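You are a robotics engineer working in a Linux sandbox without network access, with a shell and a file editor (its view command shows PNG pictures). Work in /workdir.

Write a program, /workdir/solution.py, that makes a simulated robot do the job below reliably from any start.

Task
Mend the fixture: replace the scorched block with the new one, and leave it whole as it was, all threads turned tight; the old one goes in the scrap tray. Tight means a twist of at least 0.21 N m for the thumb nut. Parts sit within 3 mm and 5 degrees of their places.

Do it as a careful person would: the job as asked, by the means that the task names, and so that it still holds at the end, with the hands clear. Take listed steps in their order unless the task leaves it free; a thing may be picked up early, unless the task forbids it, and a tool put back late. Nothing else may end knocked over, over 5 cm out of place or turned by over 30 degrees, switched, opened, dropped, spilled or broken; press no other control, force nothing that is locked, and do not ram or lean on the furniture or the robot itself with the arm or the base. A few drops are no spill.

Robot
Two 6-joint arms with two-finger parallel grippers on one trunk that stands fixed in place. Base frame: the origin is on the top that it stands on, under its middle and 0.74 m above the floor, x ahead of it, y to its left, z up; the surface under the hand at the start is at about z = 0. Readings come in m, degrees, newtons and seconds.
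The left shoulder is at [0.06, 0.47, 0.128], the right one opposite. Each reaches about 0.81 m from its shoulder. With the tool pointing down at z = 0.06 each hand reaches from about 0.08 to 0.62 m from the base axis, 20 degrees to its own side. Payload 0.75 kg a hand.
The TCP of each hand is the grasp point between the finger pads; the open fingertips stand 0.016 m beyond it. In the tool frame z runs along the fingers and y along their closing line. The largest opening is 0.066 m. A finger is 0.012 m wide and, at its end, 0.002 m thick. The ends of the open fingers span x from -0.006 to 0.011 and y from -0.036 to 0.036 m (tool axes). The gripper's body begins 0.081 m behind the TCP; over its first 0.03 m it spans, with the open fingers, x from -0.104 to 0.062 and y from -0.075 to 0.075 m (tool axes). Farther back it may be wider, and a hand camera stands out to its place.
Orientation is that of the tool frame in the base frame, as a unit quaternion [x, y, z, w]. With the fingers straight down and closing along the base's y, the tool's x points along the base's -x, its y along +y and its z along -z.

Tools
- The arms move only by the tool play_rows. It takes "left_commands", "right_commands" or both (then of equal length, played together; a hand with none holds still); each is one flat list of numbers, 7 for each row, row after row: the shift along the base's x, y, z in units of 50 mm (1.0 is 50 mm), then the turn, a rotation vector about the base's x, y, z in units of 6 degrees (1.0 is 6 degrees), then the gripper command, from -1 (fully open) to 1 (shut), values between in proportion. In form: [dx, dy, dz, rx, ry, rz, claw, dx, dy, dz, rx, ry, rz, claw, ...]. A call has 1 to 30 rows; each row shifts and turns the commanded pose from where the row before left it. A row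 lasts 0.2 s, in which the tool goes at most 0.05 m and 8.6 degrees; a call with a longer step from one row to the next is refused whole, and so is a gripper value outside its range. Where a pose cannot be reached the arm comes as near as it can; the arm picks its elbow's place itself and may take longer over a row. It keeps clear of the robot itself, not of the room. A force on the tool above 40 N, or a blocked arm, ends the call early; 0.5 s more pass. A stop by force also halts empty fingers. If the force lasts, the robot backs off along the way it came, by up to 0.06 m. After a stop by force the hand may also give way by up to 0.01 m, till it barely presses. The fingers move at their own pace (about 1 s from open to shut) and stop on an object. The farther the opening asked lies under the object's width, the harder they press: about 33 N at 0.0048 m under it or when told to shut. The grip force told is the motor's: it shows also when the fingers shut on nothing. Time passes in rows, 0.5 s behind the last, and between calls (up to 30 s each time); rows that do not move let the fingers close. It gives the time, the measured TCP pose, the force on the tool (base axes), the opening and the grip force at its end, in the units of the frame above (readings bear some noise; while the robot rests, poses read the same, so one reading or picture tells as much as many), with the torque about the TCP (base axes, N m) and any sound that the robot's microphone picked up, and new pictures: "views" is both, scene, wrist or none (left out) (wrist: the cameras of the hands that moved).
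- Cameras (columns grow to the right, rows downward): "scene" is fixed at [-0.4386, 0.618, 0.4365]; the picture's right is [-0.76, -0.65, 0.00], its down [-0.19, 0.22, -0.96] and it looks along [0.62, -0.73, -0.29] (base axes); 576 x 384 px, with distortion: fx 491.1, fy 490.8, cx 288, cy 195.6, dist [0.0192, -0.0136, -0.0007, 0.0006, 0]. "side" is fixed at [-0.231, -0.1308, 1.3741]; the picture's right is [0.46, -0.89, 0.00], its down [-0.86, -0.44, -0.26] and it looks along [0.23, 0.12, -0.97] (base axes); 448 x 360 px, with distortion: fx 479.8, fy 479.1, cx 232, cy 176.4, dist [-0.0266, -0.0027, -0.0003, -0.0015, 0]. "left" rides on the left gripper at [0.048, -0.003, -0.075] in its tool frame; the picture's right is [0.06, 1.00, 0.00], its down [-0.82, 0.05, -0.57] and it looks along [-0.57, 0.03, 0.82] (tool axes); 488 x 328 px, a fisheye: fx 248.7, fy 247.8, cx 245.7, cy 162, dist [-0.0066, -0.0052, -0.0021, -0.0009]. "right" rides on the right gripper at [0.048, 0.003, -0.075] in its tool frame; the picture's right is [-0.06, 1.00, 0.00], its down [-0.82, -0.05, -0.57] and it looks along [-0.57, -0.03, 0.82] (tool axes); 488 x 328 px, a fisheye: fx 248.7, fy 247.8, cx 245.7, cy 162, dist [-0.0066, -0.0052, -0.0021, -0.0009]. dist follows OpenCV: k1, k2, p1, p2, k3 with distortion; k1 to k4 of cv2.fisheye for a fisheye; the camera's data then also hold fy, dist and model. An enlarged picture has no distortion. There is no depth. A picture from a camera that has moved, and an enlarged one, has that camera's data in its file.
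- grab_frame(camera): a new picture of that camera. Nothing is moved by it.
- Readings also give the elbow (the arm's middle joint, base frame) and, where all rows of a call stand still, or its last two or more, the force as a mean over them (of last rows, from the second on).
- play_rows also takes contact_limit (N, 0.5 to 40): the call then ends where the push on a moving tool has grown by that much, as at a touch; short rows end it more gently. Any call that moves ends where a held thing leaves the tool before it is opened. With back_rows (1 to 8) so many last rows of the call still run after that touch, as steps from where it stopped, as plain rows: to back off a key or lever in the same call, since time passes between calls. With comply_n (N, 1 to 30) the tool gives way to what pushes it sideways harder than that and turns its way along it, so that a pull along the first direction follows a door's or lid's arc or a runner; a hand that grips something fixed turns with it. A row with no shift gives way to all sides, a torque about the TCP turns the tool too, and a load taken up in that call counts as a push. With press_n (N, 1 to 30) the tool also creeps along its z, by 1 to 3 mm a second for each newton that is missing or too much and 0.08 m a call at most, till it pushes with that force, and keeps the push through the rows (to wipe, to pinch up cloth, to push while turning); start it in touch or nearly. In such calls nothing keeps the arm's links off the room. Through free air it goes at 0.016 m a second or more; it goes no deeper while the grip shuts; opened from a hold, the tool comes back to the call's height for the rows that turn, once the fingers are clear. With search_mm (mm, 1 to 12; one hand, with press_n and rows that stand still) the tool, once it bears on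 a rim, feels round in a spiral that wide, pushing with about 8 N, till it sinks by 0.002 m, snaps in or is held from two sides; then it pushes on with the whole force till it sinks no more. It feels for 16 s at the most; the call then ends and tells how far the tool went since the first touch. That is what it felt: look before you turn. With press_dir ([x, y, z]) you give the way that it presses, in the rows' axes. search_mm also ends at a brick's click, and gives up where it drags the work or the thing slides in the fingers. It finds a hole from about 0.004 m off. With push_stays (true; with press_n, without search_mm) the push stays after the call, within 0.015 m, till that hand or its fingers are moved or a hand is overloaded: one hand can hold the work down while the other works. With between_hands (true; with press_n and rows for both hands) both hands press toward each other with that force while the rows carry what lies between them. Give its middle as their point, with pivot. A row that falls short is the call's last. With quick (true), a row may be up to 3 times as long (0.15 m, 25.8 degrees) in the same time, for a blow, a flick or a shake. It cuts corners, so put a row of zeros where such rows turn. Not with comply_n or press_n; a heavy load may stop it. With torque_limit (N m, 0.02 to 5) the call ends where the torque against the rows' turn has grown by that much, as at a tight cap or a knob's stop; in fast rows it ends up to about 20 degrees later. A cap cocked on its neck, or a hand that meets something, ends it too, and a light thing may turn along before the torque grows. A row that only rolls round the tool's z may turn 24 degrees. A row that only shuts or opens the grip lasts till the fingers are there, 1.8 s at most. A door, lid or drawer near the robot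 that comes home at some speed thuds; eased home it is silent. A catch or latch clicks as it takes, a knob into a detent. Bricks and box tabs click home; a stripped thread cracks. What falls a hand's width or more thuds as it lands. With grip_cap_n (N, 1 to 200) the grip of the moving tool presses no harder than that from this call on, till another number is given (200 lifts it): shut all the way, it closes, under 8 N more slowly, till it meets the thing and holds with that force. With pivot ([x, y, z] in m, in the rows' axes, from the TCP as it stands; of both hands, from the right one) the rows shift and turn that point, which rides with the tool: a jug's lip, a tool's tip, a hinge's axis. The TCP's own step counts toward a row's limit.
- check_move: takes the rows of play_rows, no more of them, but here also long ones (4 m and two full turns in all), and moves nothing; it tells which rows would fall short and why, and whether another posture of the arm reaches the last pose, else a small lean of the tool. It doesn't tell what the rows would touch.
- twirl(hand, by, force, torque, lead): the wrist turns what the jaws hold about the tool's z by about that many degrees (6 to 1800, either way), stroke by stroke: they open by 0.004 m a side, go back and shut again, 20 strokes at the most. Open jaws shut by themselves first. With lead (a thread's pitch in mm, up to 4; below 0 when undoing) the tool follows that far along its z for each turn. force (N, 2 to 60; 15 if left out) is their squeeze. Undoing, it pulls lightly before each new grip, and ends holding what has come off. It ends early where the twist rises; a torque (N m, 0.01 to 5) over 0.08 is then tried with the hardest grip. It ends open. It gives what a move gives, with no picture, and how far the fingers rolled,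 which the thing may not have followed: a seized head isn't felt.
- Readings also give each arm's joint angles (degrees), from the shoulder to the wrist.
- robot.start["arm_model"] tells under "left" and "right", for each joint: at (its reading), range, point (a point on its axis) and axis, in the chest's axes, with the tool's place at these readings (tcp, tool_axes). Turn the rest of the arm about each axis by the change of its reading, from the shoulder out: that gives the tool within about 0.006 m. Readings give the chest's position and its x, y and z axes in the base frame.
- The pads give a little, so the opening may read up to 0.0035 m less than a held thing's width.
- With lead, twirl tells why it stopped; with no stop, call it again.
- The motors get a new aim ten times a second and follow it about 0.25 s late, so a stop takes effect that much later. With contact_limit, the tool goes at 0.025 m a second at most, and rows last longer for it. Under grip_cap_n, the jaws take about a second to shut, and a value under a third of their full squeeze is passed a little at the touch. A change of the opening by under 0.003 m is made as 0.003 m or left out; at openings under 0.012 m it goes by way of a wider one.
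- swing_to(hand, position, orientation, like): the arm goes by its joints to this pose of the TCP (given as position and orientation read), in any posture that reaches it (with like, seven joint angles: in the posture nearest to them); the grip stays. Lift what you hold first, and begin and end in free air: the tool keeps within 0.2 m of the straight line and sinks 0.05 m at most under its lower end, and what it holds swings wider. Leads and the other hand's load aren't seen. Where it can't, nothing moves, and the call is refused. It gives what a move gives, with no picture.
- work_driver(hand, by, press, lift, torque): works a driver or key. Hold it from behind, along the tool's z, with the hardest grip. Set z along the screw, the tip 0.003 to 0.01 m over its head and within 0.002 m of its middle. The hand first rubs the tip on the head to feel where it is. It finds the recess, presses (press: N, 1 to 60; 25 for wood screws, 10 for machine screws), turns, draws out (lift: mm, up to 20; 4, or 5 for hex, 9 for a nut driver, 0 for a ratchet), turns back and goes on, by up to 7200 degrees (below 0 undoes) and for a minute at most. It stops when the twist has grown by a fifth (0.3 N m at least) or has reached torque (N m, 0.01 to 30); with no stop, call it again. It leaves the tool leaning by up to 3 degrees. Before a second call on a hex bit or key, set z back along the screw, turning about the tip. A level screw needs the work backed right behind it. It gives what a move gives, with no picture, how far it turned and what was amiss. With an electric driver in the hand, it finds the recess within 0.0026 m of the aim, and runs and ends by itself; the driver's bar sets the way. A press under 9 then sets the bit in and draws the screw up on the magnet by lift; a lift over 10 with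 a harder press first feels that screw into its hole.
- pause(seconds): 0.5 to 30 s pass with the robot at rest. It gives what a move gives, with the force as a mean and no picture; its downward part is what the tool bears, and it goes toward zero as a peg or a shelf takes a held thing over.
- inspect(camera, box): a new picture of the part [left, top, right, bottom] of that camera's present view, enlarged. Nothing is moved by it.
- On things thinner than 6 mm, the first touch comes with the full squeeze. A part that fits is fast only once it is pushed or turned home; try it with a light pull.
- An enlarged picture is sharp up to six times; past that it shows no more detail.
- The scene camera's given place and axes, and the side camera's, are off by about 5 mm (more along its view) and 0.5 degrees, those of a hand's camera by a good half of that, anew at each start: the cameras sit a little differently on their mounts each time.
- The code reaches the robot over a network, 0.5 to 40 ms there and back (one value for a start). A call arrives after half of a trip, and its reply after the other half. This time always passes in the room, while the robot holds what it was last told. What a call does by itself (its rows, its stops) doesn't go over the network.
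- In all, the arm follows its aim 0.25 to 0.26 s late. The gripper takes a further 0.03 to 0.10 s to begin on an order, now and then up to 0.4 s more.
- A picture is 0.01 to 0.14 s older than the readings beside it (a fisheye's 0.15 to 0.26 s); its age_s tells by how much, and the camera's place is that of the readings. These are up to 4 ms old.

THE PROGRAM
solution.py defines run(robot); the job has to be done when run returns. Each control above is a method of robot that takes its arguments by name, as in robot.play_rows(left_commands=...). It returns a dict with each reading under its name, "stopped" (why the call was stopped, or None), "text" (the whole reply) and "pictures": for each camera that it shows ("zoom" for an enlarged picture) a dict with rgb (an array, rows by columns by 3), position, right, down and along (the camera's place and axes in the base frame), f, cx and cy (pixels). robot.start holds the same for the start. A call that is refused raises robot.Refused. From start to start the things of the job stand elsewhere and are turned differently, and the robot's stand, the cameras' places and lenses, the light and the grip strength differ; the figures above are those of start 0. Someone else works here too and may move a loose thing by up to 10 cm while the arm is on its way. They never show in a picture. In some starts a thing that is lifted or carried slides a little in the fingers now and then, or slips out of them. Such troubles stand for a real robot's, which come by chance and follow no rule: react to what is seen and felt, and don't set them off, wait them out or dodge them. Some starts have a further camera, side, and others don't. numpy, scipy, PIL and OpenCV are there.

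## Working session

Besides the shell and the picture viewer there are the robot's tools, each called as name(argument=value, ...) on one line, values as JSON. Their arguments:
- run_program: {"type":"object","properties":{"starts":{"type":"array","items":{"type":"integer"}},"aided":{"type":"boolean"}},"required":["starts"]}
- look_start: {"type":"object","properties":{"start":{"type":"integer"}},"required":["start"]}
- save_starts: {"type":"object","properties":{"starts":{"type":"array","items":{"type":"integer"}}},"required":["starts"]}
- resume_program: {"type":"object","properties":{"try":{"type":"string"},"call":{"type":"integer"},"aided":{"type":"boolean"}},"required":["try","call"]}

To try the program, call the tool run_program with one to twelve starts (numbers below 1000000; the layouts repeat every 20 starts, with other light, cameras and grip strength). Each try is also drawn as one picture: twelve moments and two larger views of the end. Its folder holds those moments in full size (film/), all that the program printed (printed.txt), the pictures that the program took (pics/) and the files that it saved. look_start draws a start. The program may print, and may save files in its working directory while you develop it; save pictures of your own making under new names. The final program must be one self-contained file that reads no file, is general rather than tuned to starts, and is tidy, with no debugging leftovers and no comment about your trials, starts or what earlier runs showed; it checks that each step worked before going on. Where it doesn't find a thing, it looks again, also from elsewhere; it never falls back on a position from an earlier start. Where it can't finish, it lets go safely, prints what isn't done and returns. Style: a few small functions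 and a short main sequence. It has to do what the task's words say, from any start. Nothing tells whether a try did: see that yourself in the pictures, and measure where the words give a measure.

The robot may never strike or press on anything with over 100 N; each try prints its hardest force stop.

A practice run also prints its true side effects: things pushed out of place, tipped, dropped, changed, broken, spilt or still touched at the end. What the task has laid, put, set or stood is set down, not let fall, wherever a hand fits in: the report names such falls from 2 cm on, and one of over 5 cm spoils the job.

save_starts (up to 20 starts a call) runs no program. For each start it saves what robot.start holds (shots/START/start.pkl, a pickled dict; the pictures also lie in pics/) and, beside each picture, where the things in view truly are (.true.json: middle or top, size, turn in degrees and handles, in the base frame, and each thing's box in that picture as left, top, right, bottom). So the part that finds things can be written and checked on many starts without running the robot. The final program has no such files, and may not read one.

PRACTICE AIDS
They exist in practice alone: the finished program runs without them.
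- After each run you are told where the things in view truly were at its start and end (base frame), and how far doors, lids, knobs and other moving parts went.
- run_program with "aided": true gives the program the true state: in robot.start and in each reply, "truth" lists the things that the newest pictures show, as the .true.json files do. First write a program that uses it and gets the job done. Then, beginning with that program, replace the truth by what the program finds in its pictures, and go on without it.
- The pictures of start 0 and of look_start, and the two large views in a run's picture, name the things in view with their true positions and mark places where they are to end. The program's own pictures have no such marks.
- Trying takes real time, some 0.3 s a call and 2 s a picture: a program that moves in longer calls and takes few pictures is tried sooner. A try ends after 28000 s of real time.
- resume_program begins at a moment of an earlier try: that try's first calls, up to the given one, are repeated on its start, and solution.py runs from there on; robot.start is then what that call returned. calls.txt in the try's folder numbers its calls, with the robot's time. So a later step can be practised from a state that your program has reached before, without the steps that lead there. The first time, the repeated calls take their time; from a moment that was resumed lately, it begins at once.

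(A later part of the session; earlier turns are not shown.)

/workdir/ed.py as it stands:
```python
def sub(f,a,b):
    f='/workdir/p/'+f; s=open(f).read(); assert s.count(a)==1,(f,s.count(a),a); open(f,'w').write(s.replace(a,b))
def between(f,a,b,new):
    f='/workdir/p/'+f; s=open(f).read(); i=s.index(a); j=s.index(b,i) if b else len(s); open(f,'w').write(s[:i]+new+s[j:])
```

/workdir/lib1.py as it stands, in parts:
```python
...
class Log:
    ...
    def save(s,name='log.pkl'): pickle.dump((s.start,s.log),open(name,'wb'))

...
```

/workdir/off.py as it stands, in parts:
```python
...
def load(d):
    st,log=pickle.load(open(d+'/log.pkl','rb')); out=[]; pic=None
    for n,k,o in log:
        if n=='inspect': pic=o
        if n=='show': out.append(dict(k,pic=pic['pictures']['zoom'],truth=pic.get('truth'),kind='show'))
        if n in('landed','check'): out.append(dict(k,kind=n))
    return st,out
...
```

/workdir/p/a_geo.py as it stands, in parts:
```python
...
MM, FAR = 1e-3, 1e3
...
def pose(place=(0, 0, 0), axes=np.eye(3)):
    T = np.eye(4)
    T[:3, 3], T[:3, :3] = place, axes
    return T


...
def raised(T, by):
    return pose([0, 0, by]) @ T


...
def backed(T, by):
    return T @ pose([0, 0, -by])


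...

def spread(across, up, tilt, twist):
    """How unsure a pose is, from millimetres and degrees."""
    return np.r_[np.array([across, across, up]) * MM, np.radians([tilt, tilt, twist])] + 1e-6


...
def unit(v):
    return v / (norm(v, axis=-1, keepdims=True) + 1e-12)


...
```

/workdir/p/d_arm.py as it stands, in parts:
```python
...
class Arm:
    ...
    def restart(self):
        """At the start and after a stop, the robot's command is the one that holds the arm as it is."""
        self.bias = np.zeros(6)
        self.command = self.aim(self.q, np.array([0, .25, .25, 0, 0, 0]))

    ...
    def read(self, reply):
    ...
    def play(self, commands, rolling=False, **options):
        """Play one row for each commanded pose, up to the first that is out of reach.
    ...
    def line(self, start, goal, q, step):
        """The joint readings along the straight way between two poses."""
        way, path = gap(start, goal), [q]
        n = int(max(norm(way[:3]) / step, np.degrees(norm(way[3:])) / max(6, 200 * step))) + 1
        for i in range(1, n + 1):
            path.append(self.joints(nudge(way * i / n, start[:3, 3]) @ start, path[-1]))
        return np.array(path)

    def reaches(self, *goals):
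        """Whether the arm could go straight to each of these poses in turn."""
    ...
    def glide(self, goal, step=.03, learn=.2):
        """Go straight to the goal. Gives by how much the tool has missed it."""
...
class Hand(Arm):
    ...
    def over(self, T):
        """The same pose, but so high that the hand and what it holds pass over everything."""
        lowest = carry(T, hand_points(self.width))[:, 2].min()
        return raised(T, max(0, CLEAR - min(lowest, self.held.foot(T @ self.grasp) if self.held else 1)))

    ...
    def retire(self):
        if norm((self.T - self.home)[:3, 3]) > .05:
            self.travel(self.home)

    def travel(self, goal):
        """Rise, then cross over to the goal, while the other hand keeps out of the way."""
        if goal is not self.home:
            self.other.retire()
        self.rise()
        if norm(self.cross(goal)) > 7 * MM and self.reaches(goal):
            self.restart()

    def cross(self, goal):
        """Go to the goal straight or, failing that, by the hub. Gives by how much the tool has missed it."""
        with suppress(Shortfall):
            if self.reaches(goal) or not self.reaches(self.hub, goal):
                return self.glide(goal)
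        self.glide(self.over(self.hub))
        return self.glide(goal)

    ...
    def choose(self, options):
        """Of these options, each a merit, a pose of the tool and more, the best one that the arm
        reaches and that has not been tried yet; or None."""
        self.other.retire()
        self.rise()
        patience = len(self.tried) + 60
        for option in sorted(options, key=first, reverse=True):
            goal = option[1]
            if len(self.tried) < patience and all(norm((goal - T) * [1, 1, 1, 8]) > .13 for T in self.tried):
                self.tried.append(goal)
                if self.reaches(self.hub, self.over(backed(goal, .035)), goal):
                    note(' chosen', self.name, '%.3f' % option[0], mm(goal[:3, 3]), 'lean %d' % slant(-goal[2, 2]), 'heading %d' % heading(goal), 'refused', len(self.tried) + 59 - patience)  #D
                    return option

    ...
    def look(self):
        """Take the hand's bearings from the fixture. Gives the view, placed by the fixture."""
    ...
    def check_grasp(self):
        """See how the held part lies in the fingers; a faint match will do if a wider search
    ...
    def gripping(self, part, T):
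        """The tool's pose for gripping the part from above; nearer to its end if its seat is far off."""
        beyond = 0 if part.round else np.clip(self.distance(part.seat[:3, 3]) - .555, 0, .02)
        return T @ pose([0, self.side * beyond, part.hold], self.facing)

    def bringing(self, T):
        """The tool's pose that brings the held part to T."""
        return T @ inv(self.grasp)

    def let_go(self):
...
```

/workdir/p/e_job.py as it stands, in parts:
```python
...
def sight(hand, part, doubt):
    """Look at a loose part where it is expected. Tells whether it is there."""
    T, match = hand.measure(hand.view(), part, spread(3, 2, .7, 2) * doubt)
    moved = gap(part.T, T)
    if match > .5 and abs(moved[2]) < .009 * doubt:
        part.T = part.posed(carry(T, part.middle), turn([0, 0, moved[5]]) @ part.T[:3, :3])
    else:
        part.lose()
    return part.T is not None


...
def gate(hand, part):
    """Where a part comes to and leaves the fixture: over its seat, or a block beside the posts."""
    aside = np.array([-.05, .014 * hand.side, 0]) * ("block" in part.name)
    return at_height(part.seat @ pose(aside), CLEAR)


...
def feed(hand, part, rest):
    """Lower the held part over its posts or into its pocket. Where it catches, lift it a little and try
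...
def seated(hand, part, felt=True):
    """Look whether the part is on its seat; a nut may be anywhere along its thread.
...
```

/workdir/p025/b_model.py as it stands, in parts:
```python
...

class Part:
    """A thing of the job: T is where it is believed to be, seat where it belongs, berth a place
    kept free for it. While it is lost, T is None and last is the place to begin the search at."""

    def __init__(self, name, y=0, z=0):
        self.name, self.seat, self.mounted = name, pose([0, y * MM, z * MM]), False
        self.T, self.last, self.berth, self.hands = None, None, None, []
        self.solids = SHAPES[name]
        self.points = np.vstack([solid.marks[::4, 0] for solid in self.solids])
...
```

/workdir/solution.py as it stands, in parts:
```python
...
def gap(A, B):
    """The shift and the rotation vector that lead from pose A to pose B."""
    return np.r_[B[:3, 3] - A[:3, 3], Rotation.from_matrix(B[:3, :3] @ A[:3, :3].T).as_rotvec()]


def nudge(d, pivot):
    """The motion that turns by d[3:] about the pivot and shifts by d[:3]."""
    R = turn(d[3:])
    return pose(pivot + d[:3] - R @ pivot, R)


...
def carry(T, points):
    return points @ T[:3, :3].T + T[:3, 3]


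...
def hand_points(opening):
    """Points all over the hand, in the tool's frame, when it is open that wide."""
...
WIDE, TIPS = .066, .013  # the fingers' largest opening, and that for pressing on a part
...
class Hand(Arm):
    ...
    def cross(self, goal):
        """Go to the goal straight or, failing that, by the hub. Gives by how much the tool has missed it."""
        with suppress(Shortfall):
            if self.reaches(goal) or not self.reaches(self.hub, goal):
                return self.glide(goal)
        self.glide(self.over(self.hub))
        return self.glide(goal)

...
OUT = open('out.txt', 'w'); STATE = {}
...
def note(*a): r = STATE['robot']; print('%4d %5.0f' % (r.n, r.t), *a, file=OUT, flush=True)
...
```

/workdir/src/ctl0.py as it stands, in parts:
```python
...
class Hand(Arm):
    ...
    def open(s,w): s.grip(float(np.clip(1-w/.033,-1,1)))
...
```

```bash
cd /workdir && python3 - <<'E'
import glob,re,collections,numpy as np
from PIL import Image
S=collections.defaultdict(list); low=[]
for f in sorted(glob.glob('runs/01[89]_*/out.txt')+glob.glob('runs/02[01249]_*/out.txt')):
    L=open(f).read().split('\n')
    for i,l in enumerate(L):
        m=re.match(r'\s*(\d+)\s+\d+\s+measure (\D+) (\d\.\d\d) moved (.*)',l)
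        if m and 'grasp' not in L[i+1] and 'SEATED' not in L[i+1] and 'measure' not in L[i+1] and 'not in the fingers' not in L[i+1]:
            v=float(m[3]); S[m[2]].append(v)
            if .42<v<.75: low.append((m[2],v,f.split('/')[1],m[1],m[4][:50],'MISHAP' in ' '.join(L[i:i+2]),'MISHAP' in ' '.join(L[i:i+8])))
for k,v in S.items():
    v=np.array(v); print(k,len(v),np.histogram(v,[0,.3,.4,.5,.6,.7,.8,.9,1.01])[0])
for x in sorted(low): print(*x)
ims=[Image.open('runs/029_start573/'+n) for n in sorted(__import__('os').listdir('runs/029_start573')) if re.match(r'd04(5\d|6[0-4])',n)]
M=Image.new('RGB',(400*len(ims),400))
for i,im in enumerate(ims): im.thumbnail((400,400)); M.paste(im,(400*i,0))
M.save('tmp/m573.png')
E
```

```text
nut 390 [  0   0   0   0   0   0   3 387]
collar 401 [  4   0   0   0   0   0  31 366]
bridge 271 [  7   7   1   2  16  16   8 214]
sleeve 440 [  3   1   0   1   2  22 199 212]
plate 318 [  8   2   0   1   0   4  83 220]
tray 71 [ 0  0  0  0  0 12 24 35]
scorched block 297 [ 15   3   1   3  12  32  48 183]
new block 323 [ 12   7   2   3   9  32 100 158]
bridge 0.55 019_start455 322 [ 0.5 -3.7  0.9] [0.3 1.7 0.2] at [ 168.3 -143.2   False False
bridge 0.55 019_start455 325 [2.2 3.6 0.4] [-0.8  1.9 -0.8] at [ 169.6 -139.5   False False
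bridge 0.6 019_start453 324 [1.1 1.2 0.6] [-0.2  0.6  0.5] at [316.9 251.6  35 False False
bridge 0.61 019_start453 321 [ 0.7  2.5 -0.7] [-0.2  0.8 -0.2] at [316.3 250.5  False False
bridge 0.62 019_start457 315 [ 0.3 -0.7  0.3] [-0.2  0.1  0.4] at [ 58.6 148.9  False False
bridge 0.63 019_start445 424 [ 5.   3.3 -0.2] [ 0.1 -0.4  0.1] at [180.2 320.7  False False
bridge 0.65 019_start450 316 [-2.2 -1.6  0.5] [ 0.6 -1.   0.1] at [ 97.4 113.5  False False
bridge 0.65 019_start452 334 [-0.7 -2.2  0.9] [ 0.2  2.  -0.2] at [-40.5 170.9  False False
bridge 0.66 019_start442 331 [ 1.5 -1.6  0.5] [ 0.1 -0.1 -0.3] at [  97.8 -154. False False
bridge 0.66 019_start447 323 [ 1.4 -0.6 -0.4] [-0.6  0.5 -0.4] at [130.7 -94.8  False False
bridge 0.66 019_start457 312 [ 0.1 -1.3  1. ] [-0.  -0.2  0. ] at [ 58.1 149.6  False False
bridge 0.67 019_start441 338 [ 0.3 -0.   1.5] [ 0.7 -0.1 -0.4] at [-46.2 170.5  False False
bridge 0.67 019_start442 307 [1.1 1.1 0.5] [-0.6  0.  -0.2] at [  95.3 -153.8   False True
bridge 0.67 019_start445 427 [ 0.2  0.4 -0. ] [ 0.3 -0.6  0.2] at [180.2 321.   False False
bridge 0.68 019_start452 365 [-0.7 -0.3  0.4] [ 0.7 -0.3 -0.2] at [-38.7 179.6  False False
bridge 0.68 019_start455 376 [ 1.4 -0.1  1. ] [0.5 0.3 0.2] at [ -52.1 -211.9   False False
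bridge 0.69 019_start440 318 [-0.6 -0.3  1. ] [ 0.7  0.  -0.2] at [374.5 188.5  False False
bridge 0.69 019_start450 319 [-0.7 -0.5  0.9] [ 0.8 -0.2  0.2] at [ 97.2 113.3  False False
bridge 0.7 019_start440 315 [ 0.6 -0.6  0.6] [ 0.5 -0.1  0. ] at [375.  188.5  False False
bridge 0.7 019_start440 397 [ 1.9 -0.7  1.6] [0.2 1.2 0.4] at [398.9 377.6  37 False False
bridge 0.7 019_start444 289 [ 1.2 -1.1  1.1] [0.3 0.8 0.4] at [304.7 213.4  36 False False
bridge 0.71 019_start441 335 [ 3.  -1.4 -0.5] [0.6 0.9 0.1] at [-46.  170.2  32 False False
bridge 0.71 019_start442 328 [ 0.5  1.7 -0.2] [ 0.4 -0.9 -0.3] at [  95.9 -153. False False
bridge 0.71 019_start447 320 [5.1 0.2 1.9] [-0.7  1.8 -0.6] at [130.2 -93.8  35 False False
bridge 0.72 019_start442 407 [ 2.8 -0.1  0.1] [-0.9  0.1 -0.5] at [  60.2 -112. False False
bridge 0.72 019_start442 410 [0.3 0.1 0.7] [-0.9 -0.4 -0.2] at [  60.4 -112.9   False False
bridge 0.72 019_start444 292 [0.5 0.2 0.8] [-0.3 -0.   0.4] at [304.8 213.7  37 False False
bridge 0.72 019_start445 448 [-0.2 -0.4 -1.4] [ 0.2 -0.2  0.4] at [149.8 258.9  False False
bridge 0.72 019_start455 379 [ 1.1 -0.8  0.1] [ 0.2  0.2 -0.6] at [ -51.2 -212. False False
bridge 0.73 019_start440 400 [ 0.2 -0.3  0.5] [ 0.4 -0.2  0.4] at [398.4 377.4  False False
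bridge 0.73 019_start445 320 [ 0.5 -0.3 -0.1] [0.5 1.  0.1] at [187.6 270.1  35 False False
bridge 0.73 019_start452 337 [-0.4  0.1  0.4] [0.3 0.1 0. ] at [-41.9 171.1  36 False True
bridge 0.73 019_start452 362 [-1.1 -0.9  1.9] [ 0.7  1.  -0.2] at [-37.6 179.6  False False
new block 0.43 020_start470 637 [-0.3 -2.5  0.6] [ 1.  -1.   0.3] at [72.  58.5 31 True True
new block 0.43 020_start477 897 [-0.9  4.9 -3. ] [-1.8 -0.7 -0.4] at [260.5 172.2  False False
new block 0.57 029_start573 454 [0.1 0.  2.9] [-0.3 -0.4  0. ] at [364.4 200.5  -1 False True
new block 0.58 029_start573 451 [ 9.  -3.8 -4.1] [-0.4 -0.4 -0.7] at [364.4 200.4  False True
new block 0.59 018_start413 464 [ 0.6 -0.3 -2.3] [0.2 0.3 0. ] at [403.3 173.2  -3 False False
new block 0.6 020_start467 859 [ 0.5 -7.6 -3. ] [ 0.1 -0.2 -0.3] at [101.1 191.8  False False
new block 0.62 020_start463 729 [-4.4  1.6 -2.4] [-1.  -1.2  2.6] at [194.6 241.2  False False
new block 0.63 018_start413 467 [0.1 0.5 2.1] [0.2 0.2 0.1] at [403.5 173.6  -1.2] False True
new block 0.63 020_start462 1071 [ 0.4 -7.7 -1.8] [-1.  -0.1  0.8] at [ 90.  191.3  False False
new block 0.63 020_start462 1267 [ 2.3 -7.6 -2.1] [-1.1 -0.2  0.1] at [102.3 201.8  False False
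new block 0.64 019_start453 808 [-1.8 -8.1 -2.1] [-0.9  0.2  0.7] at [138.1 260.8  False False
new block 0.66 020_start470 697 [-0.3 -0.3 -0.7] [-0.9  0.1  0. ] at [ 97.  110.7  False False
new block 0.66 020_start472 821 [-2.6 -4.8 -1.5] [-0.9  0.5 -1. ] at [ 77.5 204.2  False False
new block 0.68 019_start453 784 [ 0.5  0.5 -0.3] [ 0.6  0.7 -0. ] at [327.5 248.7  False False
new block 0.7 020_start467 839 [-0.8 -1.3 -1.4] [-0.6  0.7 -0.3] at [ 49.  120.5  False False
new block 0.7 020_start468 802 [-0.2 -0.4 -0.1] [ 0.6 -0.5 -0.3] at [79.6 44.5 23 False False
new block 0.7 020_start472 798 [ 0.8 -0.9 -0.9] [ 0.1 -0.6  0.1] at [81.4 53.1 31 False False
new block 0.7 020_start475 1089 [ 0.8 -3.5 -2.8] [5.6 0.9 0. ] at [191.2 205.7  34 False False
new block 0.71 020_start462 1181 [-3.   5.1 -3.9] [-2.  -1.8  0.9] at [70.2 33.4 27 False False
new block 0.71 020_start463 704 [-1.8 -0.7 -0.8] [-0.6  0.6 -0.3] at [163.6 208.6  False False
new block 0.71 020_start472 841 [-0.7 -1.1 -2.3] [-0.2  0.1  0. ] at [ 78.6 205.8  False False
new block 0.71 020_start475 1067 [ 2.3 -0.  -0.1] [-0.9  0.6  0.2] at [135.3 -17.8  False False
new block 0.72 020_start462 1247 [ 1.2 -2.1 -1.1] [ 0.1 -0.3  0.2] at [ 50.  193.   False False
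new block 0.72 020_start463 768 [-6.1 -8.2 -2.7] [ 0.7 -1.9 -2.9] at [204.  230.6  False False
new block 0.72 020_start467 836 [-0.2 -0.1 -0.6] [-0.8  0.7 -0.3] at [ 49.9 122.   False False
new block 0.72 020_start470 755 [ 0.8  2.  -2.9] [-7.2  0.3 -1.6] at [200.9 259.3  False False
new block 0.73 020_start479 945 [-0.1 -2.5 -2.9] [-1.5  0.5 -0.4] at [260.8 330.9  False False
new block 0.74 020_start462 1046 [ 0.4  0.8 -1.1] [ 0.4  0.4 -0.1] at [269.7 135.   False False
new block 0.74 020_start462 1049 [-1.5 -0.8 -1. ] [ 0.2  1.3 -0. ] at [268.1 134.2  False False
new block 0.74 020_start463 707 [-1.1 -2.3  0.1] [-0.4  0.4  0.3] at [162.4 206.2  False False
new block 0.74 020_start470 662 [ 0.6 -1.3  1.1] [-0.9  1.3 -0.1] at [65.8 54.7 28 False False
plate 0.59 019_start450 561 [ 0.5 -1.5 -2.9] [ 0.4  0.7 -0.5] at [ 33.7 153.3  False False
scorched block 0.51 020_start479 707 [-0.3  0.9 -0.3] [-1.1  0.3 -0. ] at [ 170.7 -278. False False
scorched block 0.52 020_start460 620 [14.3  0.1 -2.8] [0.8 0.5 2.2] at [ 255.3 -350.1   False False
scorched block 0.54 019_start450 799 [11.1 -3.3  0.4] [0.8 0.2 3.2] at [   0.5 -151.4   False False
scorched block 0.6 020_start475 645 [-0.2  8.1 -2.7] [ 0.2 -0.4  0.7] at [ -50.5 -270. False False
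scorched block 0.61 020_start475 829 [-2.1  5.8 -2.4] [ 0.2 -0.1  1.2] at [ -52.1 -283. False False
scorched block 0.62 020_start460 490 [ 0.3  7.7 -2.1] [ 0.3 -0.3 -0.1] at [ 240.7 -311. False False
scorched block 0.62 020_start461 608 [0.3 0.1 0.2] [-0.8 -0.2  1.2] at [70.1 83.4 22.2] False True
scorched block 0.62 020_start479 593 [ 1.6 11.8 -1.2] [-1.5  0.4  1.1] at [  40.6 -178. False False
scorched block 0.64 020_start461 643 [ 0.6 -0.1 -2. ] [1.7 1.  0. ] at [62.4 81.2 30.3] False False
scorched block 0.66 020_start467 626 [ 0.6 -1.2 -0.8] [-2.3 -1.3 -0.5] at [ 332.8 -195. False False
scorched block 0.66 020_start475 809 [ 0.3 -0.1  0.6] [-0.6  0.5  0.6] at [ 105.8 -281. False False
scorched block 0.66 020_start477 754 [-3.8 -3.9  0.9] [ 3.   1.4 -0.4] at [  45.7 -232. False False
scorched block 0.66 020_start479 704 [-0.5  2.  -2.4] [-2.7  0.9  0. ] at [ 171.2 -278. False False
scorched block 0.67 019_start455 817 [ 0.1  0.1 -0.1] [ 0.9 -0.3  1.3] at [ 266.  -188. False False
scorched block 0.68 019_start444 690 [11.4 -0.7 -0.4] [-0.1 -1.1  1.1] at [   0.2 -238. False False
scorched block 0.7 020_start461 684 [ 0.1  0.1 -0.6] [ 1.6  0.  -0.1] at [  62.7 -274. False False
scorched block 0.71 020_start472 625 [-0.  -0.3  0.6] [ 0.2 -1.2  0.2] at [ 102.7 -151. False False
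scorched block 0.73 019_start450 741 [-1.   0.7 -0. ] [ 0.2 -0.5  0.1] at [ 181.5 -129. False False
scorched block 0.73 020_start462 958 [ 0.3 -0.8 -0.1] [-1.5  1.  -0.2] at [ 264.9 -278. False False
scorched block 0.73 020_start466 609 [ 1.9 -0.6  0.3] [ 1.   3.7 -0.3] at [222.2 -90.3  False True
scorched block 0.73 020_start466 636 [ 1.8 -0.3  0.7] [ 2.8 -0.8 -0.5] at [221.1 -88.9  False False
scorched block 0.74 020_start468 513 [ 0.3 -0.2  0.3] [-0.  -0.1  0.1] at [ 76.1 -50.3  False False
sleeve 0.57 019_start440 577 [-9.2  0.3 -0.9] [ 0.  -0.5 -0. ] at [170.6 190.1  False False
sleeve 0.62 019_start459 443 [2.2 8.7 0.1] [-0.6  0.2 -0. ] at [  21.7 -230.3   False False
sleeve 0.64 024_start535 683 [1.1 0.2 0.1] [-0.   0.2  0. ] at [49.4 56.9 -2.4] False False
sleeve 0.72 018_start419 579 [-0.6  0.4 -0.3] [ 0.1  0.  -0. ] at [260.  230.   False False
sleeve 0.72 021_start506 579 [-0.7 -0.7 -0.7] [-0.3 -0.3 -0. ] at [180.  299.3  False False
sleeve 0.72 029_start577 587 [ 0.1  0.1 -0.3] [ 0.  -0.2  0. ] at [301.   68.8  False False
sleeve 0.73 018_start412 340 [ 0.3 -0.5  0.1] [0.4 0.1 0. ] at [  70.7 -139.1   False False
sleeve 0.74 021_start501 582 [0.1 0.2 0.2] [ 0.4 -0.2  0. ] at [ 251.2 -109.1   False False
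sleeve 0.74 021_start508 535 [ 0.4 -0.2  0.7] [ 0.  -0.1  0. ] at [  -1.2 -158. False False
sleeve 0.74 024_start542 595 [-0.3  0.5  0.2] [0.3 0.  0. ] at [109.8 169.3   0 False False
tray 0.71 018_start416 404 [-1.5 -5.8 -0.1] [ 0.4 -0.1 -0. ] at [ 169.9 -229. False False
tray 0.73 018_start419 397 [-2.7 -5.1 -0.2] [0.1 0.3 0.5] at [ 183.6 -233.1   False False
tray 0.73 021_start500 429 [ 0.5 -2.3 -0.9] [ 0.1  0.2 -0.2] at [  99.2 -257. False False
tray 0.74 024_start541 448 [-2.7 -1.8 -0. ] [ 0.2  0.3 -0.4] at [ 201.7 -244. False False
```

View /workdir/tmp/m573.png

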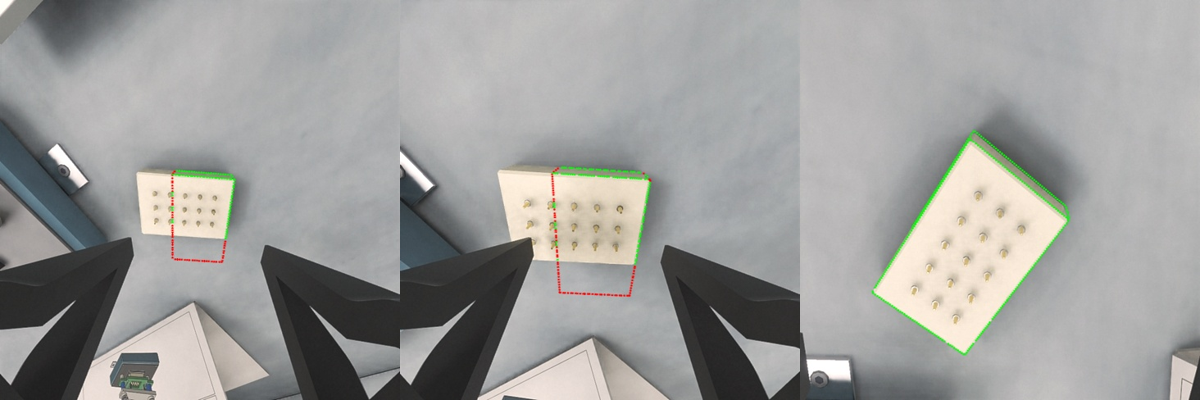

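```bash
cd /workdir && grep -H "spot new block" runs/01[89]_*/out.txt runs/02[01249]_*/out.txt | sed 's/runs.//; s/.out.txt//' | awk '{k=$1; v[k]=v[k] " " $7} END{for(k in v) print k, v[k]}' | sort | awk '{if($NF<0.85) print}'; grep -E "new block" runs/029_start573/out.txt | head -12 | cut -c1-150; grep -E "new block" runs/018_start413/out.txt | head -10 | cut -c1-150; sed -n 1,18p p/e_job.py; ls runs/029_start573/d00[2-4]*
```

```text
021_start509:  0.81
029_start575:  0.81
  32    32  spot new block 0.00 [228.  64.   0.] -15 False
  32    32  spot new block 0.38 [-112.6  366.6    3.4] 3 True
  32    32  spot new block 0.00 [300.  16.   0.] -15 False
  32    32  spot new block 0.36 [-126.4  380.4    1.7] -89 True
  38    37  spot new block 0.85 [355.4 204.2   0.3] 59 True
 441   528 ===== put_on left right new block
 451   540  measure new block 0.58 moved [ 9.  -3.8 -4.1] [-0.4 -0.4 -0.7] at [364.4 200.4  -4.1]
 454   543  measure new block 0.57 moved [0.1 0.  2.9] [-0.3 -0.4  0. ] at [364.4 200.5  -1.2]
 455   544 ===== mishap left new block
 463   552  identify new block match 0.80 gain 750 [351.5 191.7  12.6] tilt 0 from [364.3 200.5   9.7]
 465   556  identify new block match 0.82 gain 762 [351.9 192.   12.6] tilt 0 from [351.5 191.7  12.6]
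 472   564  measure new block 0.97 moved [-1.  -0.1 -1.2] [-0.2  0.5  0. ] at [351.  191.9   0.5]
  24    23  spot new block 0.00 [252.  72.   0.] -30
  24    23  spot new block 0.00 [228.  56.   0.] 0
  24    23  spot new block 0.00 [316.  56.   0.] -15
  24    23  spot new block 0.38 [-124.   379.4   -0.1] -90
  24    23  spot new block 0.39 [-110.3  365.8    1.7] 2
  30    29  spot new block 0.40 [347.  191.7  -0.7] 14
  30    29  spot new block 0.92 [337.5 190.2   2.1] -34
 436   526 ===== put_on left right new block
 446   538  measure new block 0.95 moved [ 7.5 -2.3  0.6] [ 0.  -0.6  1.7] at [345.  187.9   0.6]
 449   540  measure new block 0.04 moved [-0.3  1.3 -0.2] [ 0.  -0.   0.3] at [344.7 189.2   0.5]
# ---------------------------------------------------------------- finding things

def seek(hands, part, shape=None, turns=range(-90, 90, 15), least=.65, order=1):
    """Search for a thing that stands upright, from each lookout of each of these hands in turn."""
    shape, room = shape or [(part.solids, np.eye(4))], Room(bodies(hands[0].parts, part))
    for view in chain(*(hand.views(hand.lookouts[::order]) for hand in hands)):
        for T in likely_places(view, shape, part.size, [yaw(a) for a in turns], room.scene):
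            D, match = fit(view, placed(shape, T), view.fingers + room.scene, T[:3, 3], spread(8, 8, 2.5, 6))
            T = D @ T
            patch = Patch(view, room.scene, carry(T, part.middle), 1.3 * part.size[1] + .01)
            vacant = room.below(carry(flat(T), part.middle[None])) > 0
            note(' spot', part.name, '%.2f' % match, mm(T[:3, 3]), round(heading(T)), vacant); show(hands[0], view)  #D
            if vacant and match > least and patch.detail_gain(placed(shape, T)) > 120:
                return T
    raise Mishap(f"the {part.name} is not to be found")


def find_fixture(hands, members):
runs/029_start573/d0024.jpg
runs/029_start573/d0032.jpg
runs/029_start573/d0038.jpg
runs/029_start573/d0046.jpg
```

```bash
cd /workdir && cat > tmp/e1.py <<'E'
from ed import *
sub('e_job.py','''    """Look at a loose part where it is expected. Tells whether it is there."""
''','''    """Look at a loose part where it is expected. Tells whether it is there.
    A fair match will do only for a part that has been searched for already."""
''')
sub('e_job.py','''    if match > .5 and abs(moved[2]) < .009 * doubt:''','''    if match > (.66 if part.last is None else .5) and abs(moved[2]) < .009 * doubt:''')
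E
PYTHONPATH=. python3 tmp/e1.py; cat build.py; python3 - <<'E'
import pickle,zlib,base64
st,log=pickle.load(open('runs/029_start565/log.pkl','rb'))
cs=[k for n,k,o in log if n=='check' and k['name']=='put_on']
c=cs[0]
open('tmp/x565.py','w').write('CHECK=%r\n'%base64.b64encode(zlib.compress(pickle.dumps(c)))+'''
def resume(hands, parts):
    left, right = hands
    o = left.robot.pause(seconds=.5)
    for h in hands: h.read(o); h.restart(); h.tried = []
    new = next(p for p in parts if p.name == 'new block')
    left.held, left.grasp, left.claw, left.span = new, inv(left.gripping(new, np.eye(4))), 1., new.width
    left.check_grasp()
    real = left.reaches
    def once(*g):
        left.reaches = real
        return True
    left.reaches = once
    left.travel(pose([-.01, -.03, 0]) @ left.bringing(gate(left, new)))
    left.travel(left.bringing(gate(left, new)))
    left.look()
    feed(left, new, new.seat)
    left.let_go()
    left.glide(raised(left.T, .025), .012)
    print('seated', seated(left, new))
    left.retire()
''')
E
python3 build.py dev tmp/x565.py
```

```text
"""build.py dev | final | resume RUN N script.py"""
import sys,re,pickle,base64,zlib
src=''.join(open('p/'+f).read() for f in ('a_geo.py','b_model.py','c_vis.py','d_arm.py','e_job.py'))
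if sys.argv[1]=='final': src=''.join(l for l in src.splitlines(True) if not l.rstrip().endswith('#D'))
else: src+=open('p/z_dev.py').read()
if sys.argv[1]=='dev' and len(sys.argv)>2: src+=open(sys.argv[2]).read()
if sys.argv[1]=='resume':
    st,log=pickle.load(open(f'runs/{sys.argv[2]}/log.pkl','rb'))
    c=[k for n,k,o in log if n=='check' and k['n']==int(sys.argv[3])][-1]
    src+='CHECK=%r\n'%base64.b64encode(zlib.compress(pickle.dumps(c)))+open(sys.argv[4]).read()
open('solution.py','w').write(src); compile(src,'solution.py','exec'); print(len(src.splitlines()),'lines')
1602 lines
```

resume_program(try="025_start565", call=561)

```text
start 565: the program ran to its end; ended at 705 s after 4 calls; force stops 1, the hardest at 60 N; side effects: tf block is still touched; picture: runs/030_start565/film.png
truly, at the start (base frame, m): new block middle [0.243, 0.146, 0.016], turned -104.0 degrees; nest plate middle [0.17, 0.01, 0.073], turned -90.0 degrees; pressure bridge middle [0.17, 0.01, 0.099], turned -90.0 degrees; spacer sleeve middle [0.17, 0.078, 0.09], turned -90.0 degrees; thrust collar middle [0.17, 0.078, 0.121], turned -90.0 degrees; spacer sleeve middle [0.17, -0.058, 0.09], turned -90.0 degrees; thrust collar middle [0.17, -0.058, 0.121], turned -90.0 degrees; thumb nut middle [0.17, 0.078, 0.134], turned -90.0 degrees; thumb nut middle [0.17, -0.058, 0.134], turned -90.0 degrees; scorched block middle [0.17, 0.01, 0.06], turned -90.0 degrees; scrap bin top [0.134, -0.25, 0.004], turned -122.0 degrees; leaflet middle [0.461, 0.009, 0.133], turned -77.0 degrees; scrap tray middle [0.134, -0.25, 0.023], turned -122.0 degrees
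truly, at the end (base frame, m): new block middle [-0.041, 0.131, 0.184], turned -96.0 degrees; nest plate middle [0.034, 0.165, 0.007], turned -90.0 degrees; pressure bridge middle [0.163, 0.254, 0.018], turned -90.0 degrees; spacer sleeve middle [0.242, 0.377, 0.015], turned -89.0 degrees; thrust collar middle [0.253, 0.306, 0.005], turned -90.0 degrees; spacer sleeve middle [-0.012, -0.216, 0.015], turned -89.0 degrees; thrust collar middle [0.027, -0.166, 0.005], turned -90.0 degrees; thumb nut middle [0.252, 0.237, 0.009], turned 47.0 degrees; thumb nut middle [0.256, -0.144, 0.009], turned 79.0 degrees; scorched block middle [0.135, -0.249, 0.02], turned -32.0 degrees; scrap bin top [0.134, -0.25, 0.004], turned -122.0 degrees; scrap tray middle [0.134, -0.25, 0.023], turned -122.0 degrees
CRASH           ~~~~~~~~~~^^^^^^
  File "solution.py", line 759, in glide
    raise Mishap(stopped)
<run_path>.Mishap: stopped in row 4 (left hand): the force on the tool passed its limit at 60 N (the readings are from after the stop) (hand on the robot's body); the commanded pose is now the measured one

real 8 s
```

```bash
cd /workdir; cut -c1-230 runs/030_start565/out.txt | head -30
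```

```text
 420   703  measure new block 0.89 moved [ 0.5 -0.7 -0.6] [-1.8  0.5  0.3] at [-52.8 146.1 157.5]
 420   703    grasp [-0.7  0.5 26.6] [1.8 0.5] 0.0451
 421   705 STOPPED stopped in row 4 (left hand): the force on the tool passed its limit at 60 N (the readings are from after the stop) (hand on the robot's body); the commanded pose is now the measured one | stops so far: 1, the h
 421   705    glide [ 166.8 -147.6    0.5] miss [-149.6  138.7    8.1] z 192.7 F [0.6, 4.8, 2.4]
 421   705 Traceback (most recent call last):
  File "solution.py", line 1574, in run
    if 'CHECK' in globals(): resume(*restore(robot, pickle.loads(zlib.decompress(base64.b64decode(CHECK)))))
                             ~~~~~~^^^^^^^^^^^^^^^^^^^^^^^^^^^^^^^^^^^^^^^^^^^^^^^^^^^^^^^^^^^^^^^^^^^^^^^^^
  File "solution.py", line 1595, in resume
    left.travel(pose([-.01, -.03, 0]) @ left.bringing(gate(left, new)))
    ~~~~~~~~~~~^^^^^^^^^^^^^^^^^^^^^^^^^^^^^^^^^^^^^^^^^^^^^^^^^^^^^^^^
  File "solution.py", line 843, in travel
    if norm(self.cross(goal)) > 7 * MM and self.reaches(goal):
            ~~~~~~~~~~^^^^^^
  File "solution.py", line 850, in cross
    return self.glide(goal)
           ~~~~~~~~~~^^^^^^
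  File "solution.py", line 759, in glide
    raise Mishap(stopped)
<run_path>.Mishap: stopped in row 4 (left hand): the force on the tool passed its limit at 60 N (the readings are from after the stop) (hand on the robot's body); the commanded pose is now the measured one
```

```bash
cd /workdir && python3 build.py final >/dev/null && cp solution.py tmp/sol_lib.py && cat > tmp/brush.py <<'E'
import pickle,glob,sys,re
sys.path.insert(0,'tmp')
from sol_lib import *
from multiprocessing import Pool
def gaps(A,B):
    w=gap(A,B)
    return [norm(np.cross(carry(nudge(w*s,A[:3,3])@A,hand_points(WIDE))-[0,0,.07],[-.447,0,.894]),axis=1).min() for s in np.linspace(0,1,25)]
def P(o,h): return pose(o[h+'_position'],Rotation.from_quat(o[h+'_orientation']).as_matrix())
def f(p):
    out=[];last={}
    try: st,log=pickle.load(open(p,'rb'))
    except Exception as e: return []
    for name,k,o in log:
        if name=='play_rows':
            h='left' if k.get('left_commands') else 'right'
            B=P(o,h)
            if h in last and norm((B-last[h])[:2,3])>.04:
                g=gaps(last[h],B)
                if min(g)<.07: out.append((round(min(g)*1e3),round(g[0]*1e3),round(g[-1]*1e3),p.split('/')[1],k['n'],h,last[h][:3,3].round(2),B[:3,3].round(2),'body' in o['text'],(o['stopped'] or '')[25:70]))
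            last[h]=B
    return out
if __name__=='__main__':
    A=pose([-.0432,.1468,.1823],Rotation.from_quat([.724,.688,.045,-.012]).as_matrix())
    for d in ([.167,-.148,0],[.177,-.118,0],[.163,-.123,0],[.18,.1,.09]): print((np.array(gaps(A,pose(d)@A))*1e3).round()[:8])
    ps=sorted(sum((glob.glob(f'runs/{a}*/log.pkl') for a in sys.argv[1:]),[]))
    with Pool(4) as Q: R=sum(Q.map(f,ps),[])
    print(len(ps),len(R))
    R.sort(key=lambda x:x[0])
    for x in R[:14]: print(*x)
    print('brushing')
    for x in R:
        if x[0]+2<min(x[1],x[2],60): print(*x)
E
OMP_NUM_THREADS=1 python3 tmp/brush.py 016 017 018 019 02 | cut -c1-170 | head -80; grep -l "robot's body)" runs/*/out.txt
```

```text
[40. 36. 34. 34. 37. 41. 47. 53.]
[40. 37. 36. 38. 40. 45. 50. 56.]
[40. 37. 36. 36. 38. 42. 46. 52.]
[40. 46. 54. 62. 70. 78. 87. 96.]
104 46
26 26 182 019_start455 843 right [-0.06 -0.24  0.18] [-0.05 -0.29  0.19] False 
33 272 33 016_start326 119 left [0.14 0.24 0.27] [-0.04  0.1   0.17] False 
36 36 155 016_start326 134 left [-0.04  0.11  0.18] [0.1  0.16 0.18] False 
36 36 210 020_start475 875 right [-0.06 -0.25  0.18] [-0.06 -0.29  0.19] False 
40 233 40 016_start326 112 left [0.1  0.17 0.35] [-0.04  0.12  0.19] False 
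40 40 272 016_start326 118 left [-0.04  0.12  0.19] [0.14 0.24 0.27] False 
40 93 58 019_start452 302 left [0.07 0.09 0.18] [-0.02  0.17  0.18] False 
41 85 94 020_start461 653 right [0.05 0.11 0.17] [ 0.05 -0.23  0.17] False 
44 44 277 016_start320 198 left [-0.    0.08  0.18] [0.14 0.25 0.26] False 
46 242 46 016_start320 154 left [0.21 0.05 0.28] [0.   0.08 0.2 ] False 
47 277 47 016_start320 199 left [0.14 0.25 0.26] [0.02 0.06 0.19] False 
47 47 374 016_start320 203 left [0.02 0.06 0.19] [0.17 0.35 0.29] False 
47 210 58 029_start574 537 right [ 0.22 -0.04  0.17] [-0.08 -0.16  0.17] False 
48 54 170 016_start323 308 right [ 0.08 -0.15  0.18] [ 0.11 -0.18  0.19] False 
brushing
40 93 58 019_start452 302 left [0.07 0.09 0.18] [-0.02  0.17  0.18] False 
41 85 94 020_start461 653 right [0.05 0.11 0.17] [ 0.05 -0.23  0.17] False 
47 210 58 029_start574 537 right [ 0.22 -0.04  0.17] [-0.08 -0.16  0.17] False 
48 54 170 016_start323 308 right [ 0.08 -0.15  0.18] [ 0.11 -0.18  0.19] False 
48 59 213 029_start574 358 right [-0.08 -0.16  0.17] [ 0.22 -0.05  0.17] False 
51 65 142 020_start462 907 right [ 0.03 -0.14  0.17] [ 0.08 -0.15  0.19] False 
53 228 56 029_start574 342 right [ 0.22 -0.11  0.18] [-0.07 -0.16  0.18] False 
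53 56 229 029_start574 551 right [-0.08 -0.16  0.18] [ 0.22 -0.11  0.18] False 
57 225 60 018_start414 211 right [ 0.22 -0.11  0.17] [-0.09 -0.17  0.17] False 
57 225 60 022_start514 215 right [ 0.22 -0.11  0.17] [-0.08 -0.17  0.17] False 
runs/030_start565/out.txt
```

```bash
cd /workdir && cat > tmp/e1.py <<'E'
from ed import *
sub('a_geo.py','''def spread(across, up, tilt, twist):''','''def between(A, B, share):
    """The pose at that share of the straight way from pose A to pose B."""
    return nudge(gap(A, B) * share, A[:3, 3]) @ A


def spread(across, up, tilt, twist):''')
sub('b_model.py','''class Part:''','''def grazes_trunk(A, B):
    """Whether a hand that goes straight from pose A to B comes near the trunk, nearer than at either end."""
    foot, axis = np.array([0, 0, .07]), unit(np.array([-1, 0, 2]))
    gaps = [norm(np.cross(carry(between(A, B, share), hand_points(WIDE)) - foot, axis), axis=1).min()
            for share in np.linspace(0, 1, 25)]
    return min(gaps) + MM < min(gaps[0], gaps[-1], .065)


class Part:''')
sub('d_arm.py','''nudge(way * i / n, start[:3, 3]) @ start''','''between(start, goal, i / n)''')
sub('d_arm.py','''            if self.reaches(goal) or not self.reaches(self.hub, goal):
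''','''            if not grazes_trunk(self.T, goal) and (self.reaches(goal) or not self.reaches(self.hub, goal)):
''')
sub('d_arm.py','''                if self.reaches(self.hub, self.over(backed(goal, .035)), goal):
''','''                above = self.over(backed(goal, .035))
                if not grazes_trunk(self.hub, above) and self.reaches(self.hub, above, goal):
''')
E
PYTHONPATH=. python3 tmp/e1.py; python3 build.py final; awk 'length>110' solution.py; python3 - <<'E'
s=open('tmp/x565.py').read()
i=s.index("    real = left.reaches"); j=s.index("    left.look()")
s=s[:i]+'''    left.travel(left.bringing(gate(left, new)))
    note('NOW A GOAL THAT IS OUT OF REACH')
    far = pose([.16, -.22, .03]) @ left.T
    left.play([pose(k * (far - left.T)[:3, 3] / 10) @ left.command for k in range(1, 11)])
    left.travel(left.bringing(gate(left, new)))
'''+s[j:]
open('tmp/x565.py','w').write(s)
E
python3 build.py dev tmp/x565.py
```

```text
1505 lines
1614 lines
```

resume_program(try="025_start565", call=561)

```text
start 565: the program ran to its end; ended at 733 s after 30 calls; force stops 0; side effects: none; picture: runs/031_start565/film.png
truly, at the start (base frame, m): new block middle [0.243, 0.146, 0.016], turned -104.0 degrees; nest plate middle [0.17, 0.01, 0.073], turned -90.0 degrees; pressure bridge middle [0.17, 0.01, 0.099], turned -90.0 degrees; spacer sleeve middle [0.17, 0.078, 0.09], turned -90.0 degrees; thrust collar middle [0.17, 0.078, 0.121], turned -90.0 degrees; spacer sleeve middle [0.17, -0.058, 0.09], turned -90.0 degrees; thrust collar middle [0.17, -0.058, 0.121], turned -90.0 degrees; thumb nut middle [0.17, 0.078, 0.134], turned -90.0 degrees; thumb nut middle [0.17, -0.058, 0.134], turned -90.0 degrees; scorched block middle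 [0.17, 0.01, 0.06], turned -90.0 degrees; scrap bin top [0.134, -0.25, 0.004], turned -122.0 degrees; leaflet middle [0.461, 0.009, 0.133], turned -77.0 degrees; scrap tray middle [0.134, -0.25, 0.023], turned -122.0 degrees
truly, at the end (base frame, m): new block middle [0.17, 0.01, 0.061], turned -90.0 degrees; nest plate middle [0.034, 0.165, 0.007], turned -90.0 degrees; pressure bridge middle [0.163, 0.254, 0.018], turned -90.0 degrees; spacer sleeve middle [0.242, 0.377, 0.015], turned -89.0 degrees; thrust collar middle [0.253, 0.306, 0.005], turned -90.0 degrees; spacer sleeve middle [-0.012, -0.216, 0.015], turned -89.0 degrees; thrust collar middle [0.027, -0.166, 0.005], turned -90.0 degrees; thumb nut middle [0.252, 0.237, 0.009], turned 47.0 degrees; thumb nut middle [0.256, -0.144, 0.009], turned 79.0 degrees; scorched block middle [0.135, -0.249, 0.02], turned -32.0 degrees; scrap bin top [0.134, -0.25, 0.004], turned -122.0 degrees; scrap tray middle [0.134, -0.25, 0.023], turned -122.0 degrees
seated True
real 59 s
```

```bash
cd /workdir; cut -c1-230 runs/031_start565/out.txt | head -40
```

```text
 420   703  measure new block 0.89 moved [ 0.5 -0.7 -0.6] [-1.8  0.5  0.3] at [-52.8 146.1 157.5]
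 420   703    grasp [-0.7  0.5 26.6] [1.8 0.5] 0.0451
 421   705    glide [193.2 104.   85.9] miss [ 0.3 -0.6  8.1] z 278.1 F [-0.4, -1.0, -3.5]
 422   708    glide [ -16.7 -220.9  -93.5] miss [-1.6 -0.8  4.9] z 189.5 F [-1.0, 5.8, -4.3]
 422   708 NOW A GOAL THAT IS OUT OF REACH
 423   709 STOPPED None |  ['left hand out of reach, approached as far as the arm can: row 4 (row 4: the arm is stretched; short by 0.018 m and 0.0 degrees)']
 425   711    glide [-53.7  77.5 -14.2] miss [ 0.1 -1.5 -3.3] z 181.4 F [0.2, -8.2, 2.1]
 427   712  measure new block 0.80 moved [-0.3  0.3  1.1] [ 0.7 -0.9 -0.1] at [124.1  27.6 155.9]
 427   712    grasp [-0.4  0.2 25.5] [ 1.1 -0.4] 0.0451
 427   712  look left 0.83 [ 0.5 -0.3  0. ] [-0.  -0.1  0.2]
 428   715    glide [ 50.2 -12.7 -94.4] miss [ 1.8  0.2 -1.7] z 85.3 F [0.1, -0.9, 1.2]
 430   716  measure new block 0.87 moved [ 0.1 -0.3 -0.7] [-0.6  0.8 -0.2] at [175.9  14.7  58.8]
 430   716    grasp [-0.7  0.3 26.2] [1.7 0.4] 0.0451
 430   716  look left 0.86 [-0.2  0.4  0.1] [-0.1 -0.1 -0. ]
 431   717    glide [-2.1 -0.6 -3.9] miss [ 0.4 -0.  -1.3] z 79.8 F [-0.6, -0.8, -0.1]
 432   718    glide [-0.4  0.   1.3] miss [ 1.2 -0.2 -0.4] z 80.8 F [1.0, -7.5, -1.8]
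 433   719    glide [-1.2  0.2  0.4] miss [ 1.  -0.2 -0.4] z 80.8 F [1.2, -3.9, -1.5]
 434   720    glide [-1.   0.2  0.4] miss [ 0.4  1.3 -0.1] z 81.1 F [0.1, 1.3, -0.8]
 435   720    glide [-0.4 -1.3  0.1] miss [0.6 0.3 0.1] z 81.3 F [0.1, 0.7, -1.9]
 435   720   dab 0 [0. 0. 0.] from [0.6 0.4 2.6] [ 0.1  0.  -0. ]
 436   721    glide [-0.6 -0.3 -3. ] miss [ 0.9 -0.7  1.8] z 80.1 F [-0.4, -0.9, 1.0]
 437   722    glide [-0.9  0.7 -4.3] miss [ 0.8 -0.3 -0.4] z 75.4 F [0.6, 0.6, 4.7]
 438   723    glide [-0.8  0.3 -2.1] miss [ 0.7 -0.2  0.2] z 73.5 F [-0.6, 1.9, 0.5]
 439   724    glide [-0.7  0.2 -2.7] miss [ 0.9 -0.1  0.1] z 70.9 F [0.3, 0.9, 8.1]
 439   724 LOWERED new block 0 -0.3 -7.8
 442   727    glide [ 0.  0. 25.] miss [-0.3  0.1  0.3] z 96.3 F [0.7, 0.0, -2.9]
 444   728  look left 0.84 [-0.3  0.1  0.2] [-0.  0. -0.]
 444   728  measure new block 0.96 moved [0.2 0.  0.8] [-0.6 -0.1  0.1] at [174.4  14.4  45.8]
 444   728 SEATED new block True [0.2 0.  0.8] 0.96 1324
 445   730    glide [ 0.  0. 77.] miss [-0.4  0.2  0.6] z 175.0 F [-0.1, -0.7, -3.0]
 447   733    glide [ -4.1 336.3 125. ] miss [ 1.  -0.2 -0.5] z 299.5 F [0.4, -2.2, 2.3]
```

```bash
cd /workdir && python3 build.py final && grep -cE "note\(|snap\(|show\(|checkpoint|pickle|open\(|#D|truth|imwrite" solution.py; cp solution.py tmp/solution_final_032.py && rm -rf p032 && cp -r p p032 && md5sum solution.py
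```

```text
1505 lines
0
c7b4c97852296d9957529458f2b89a9c  solution.py
```

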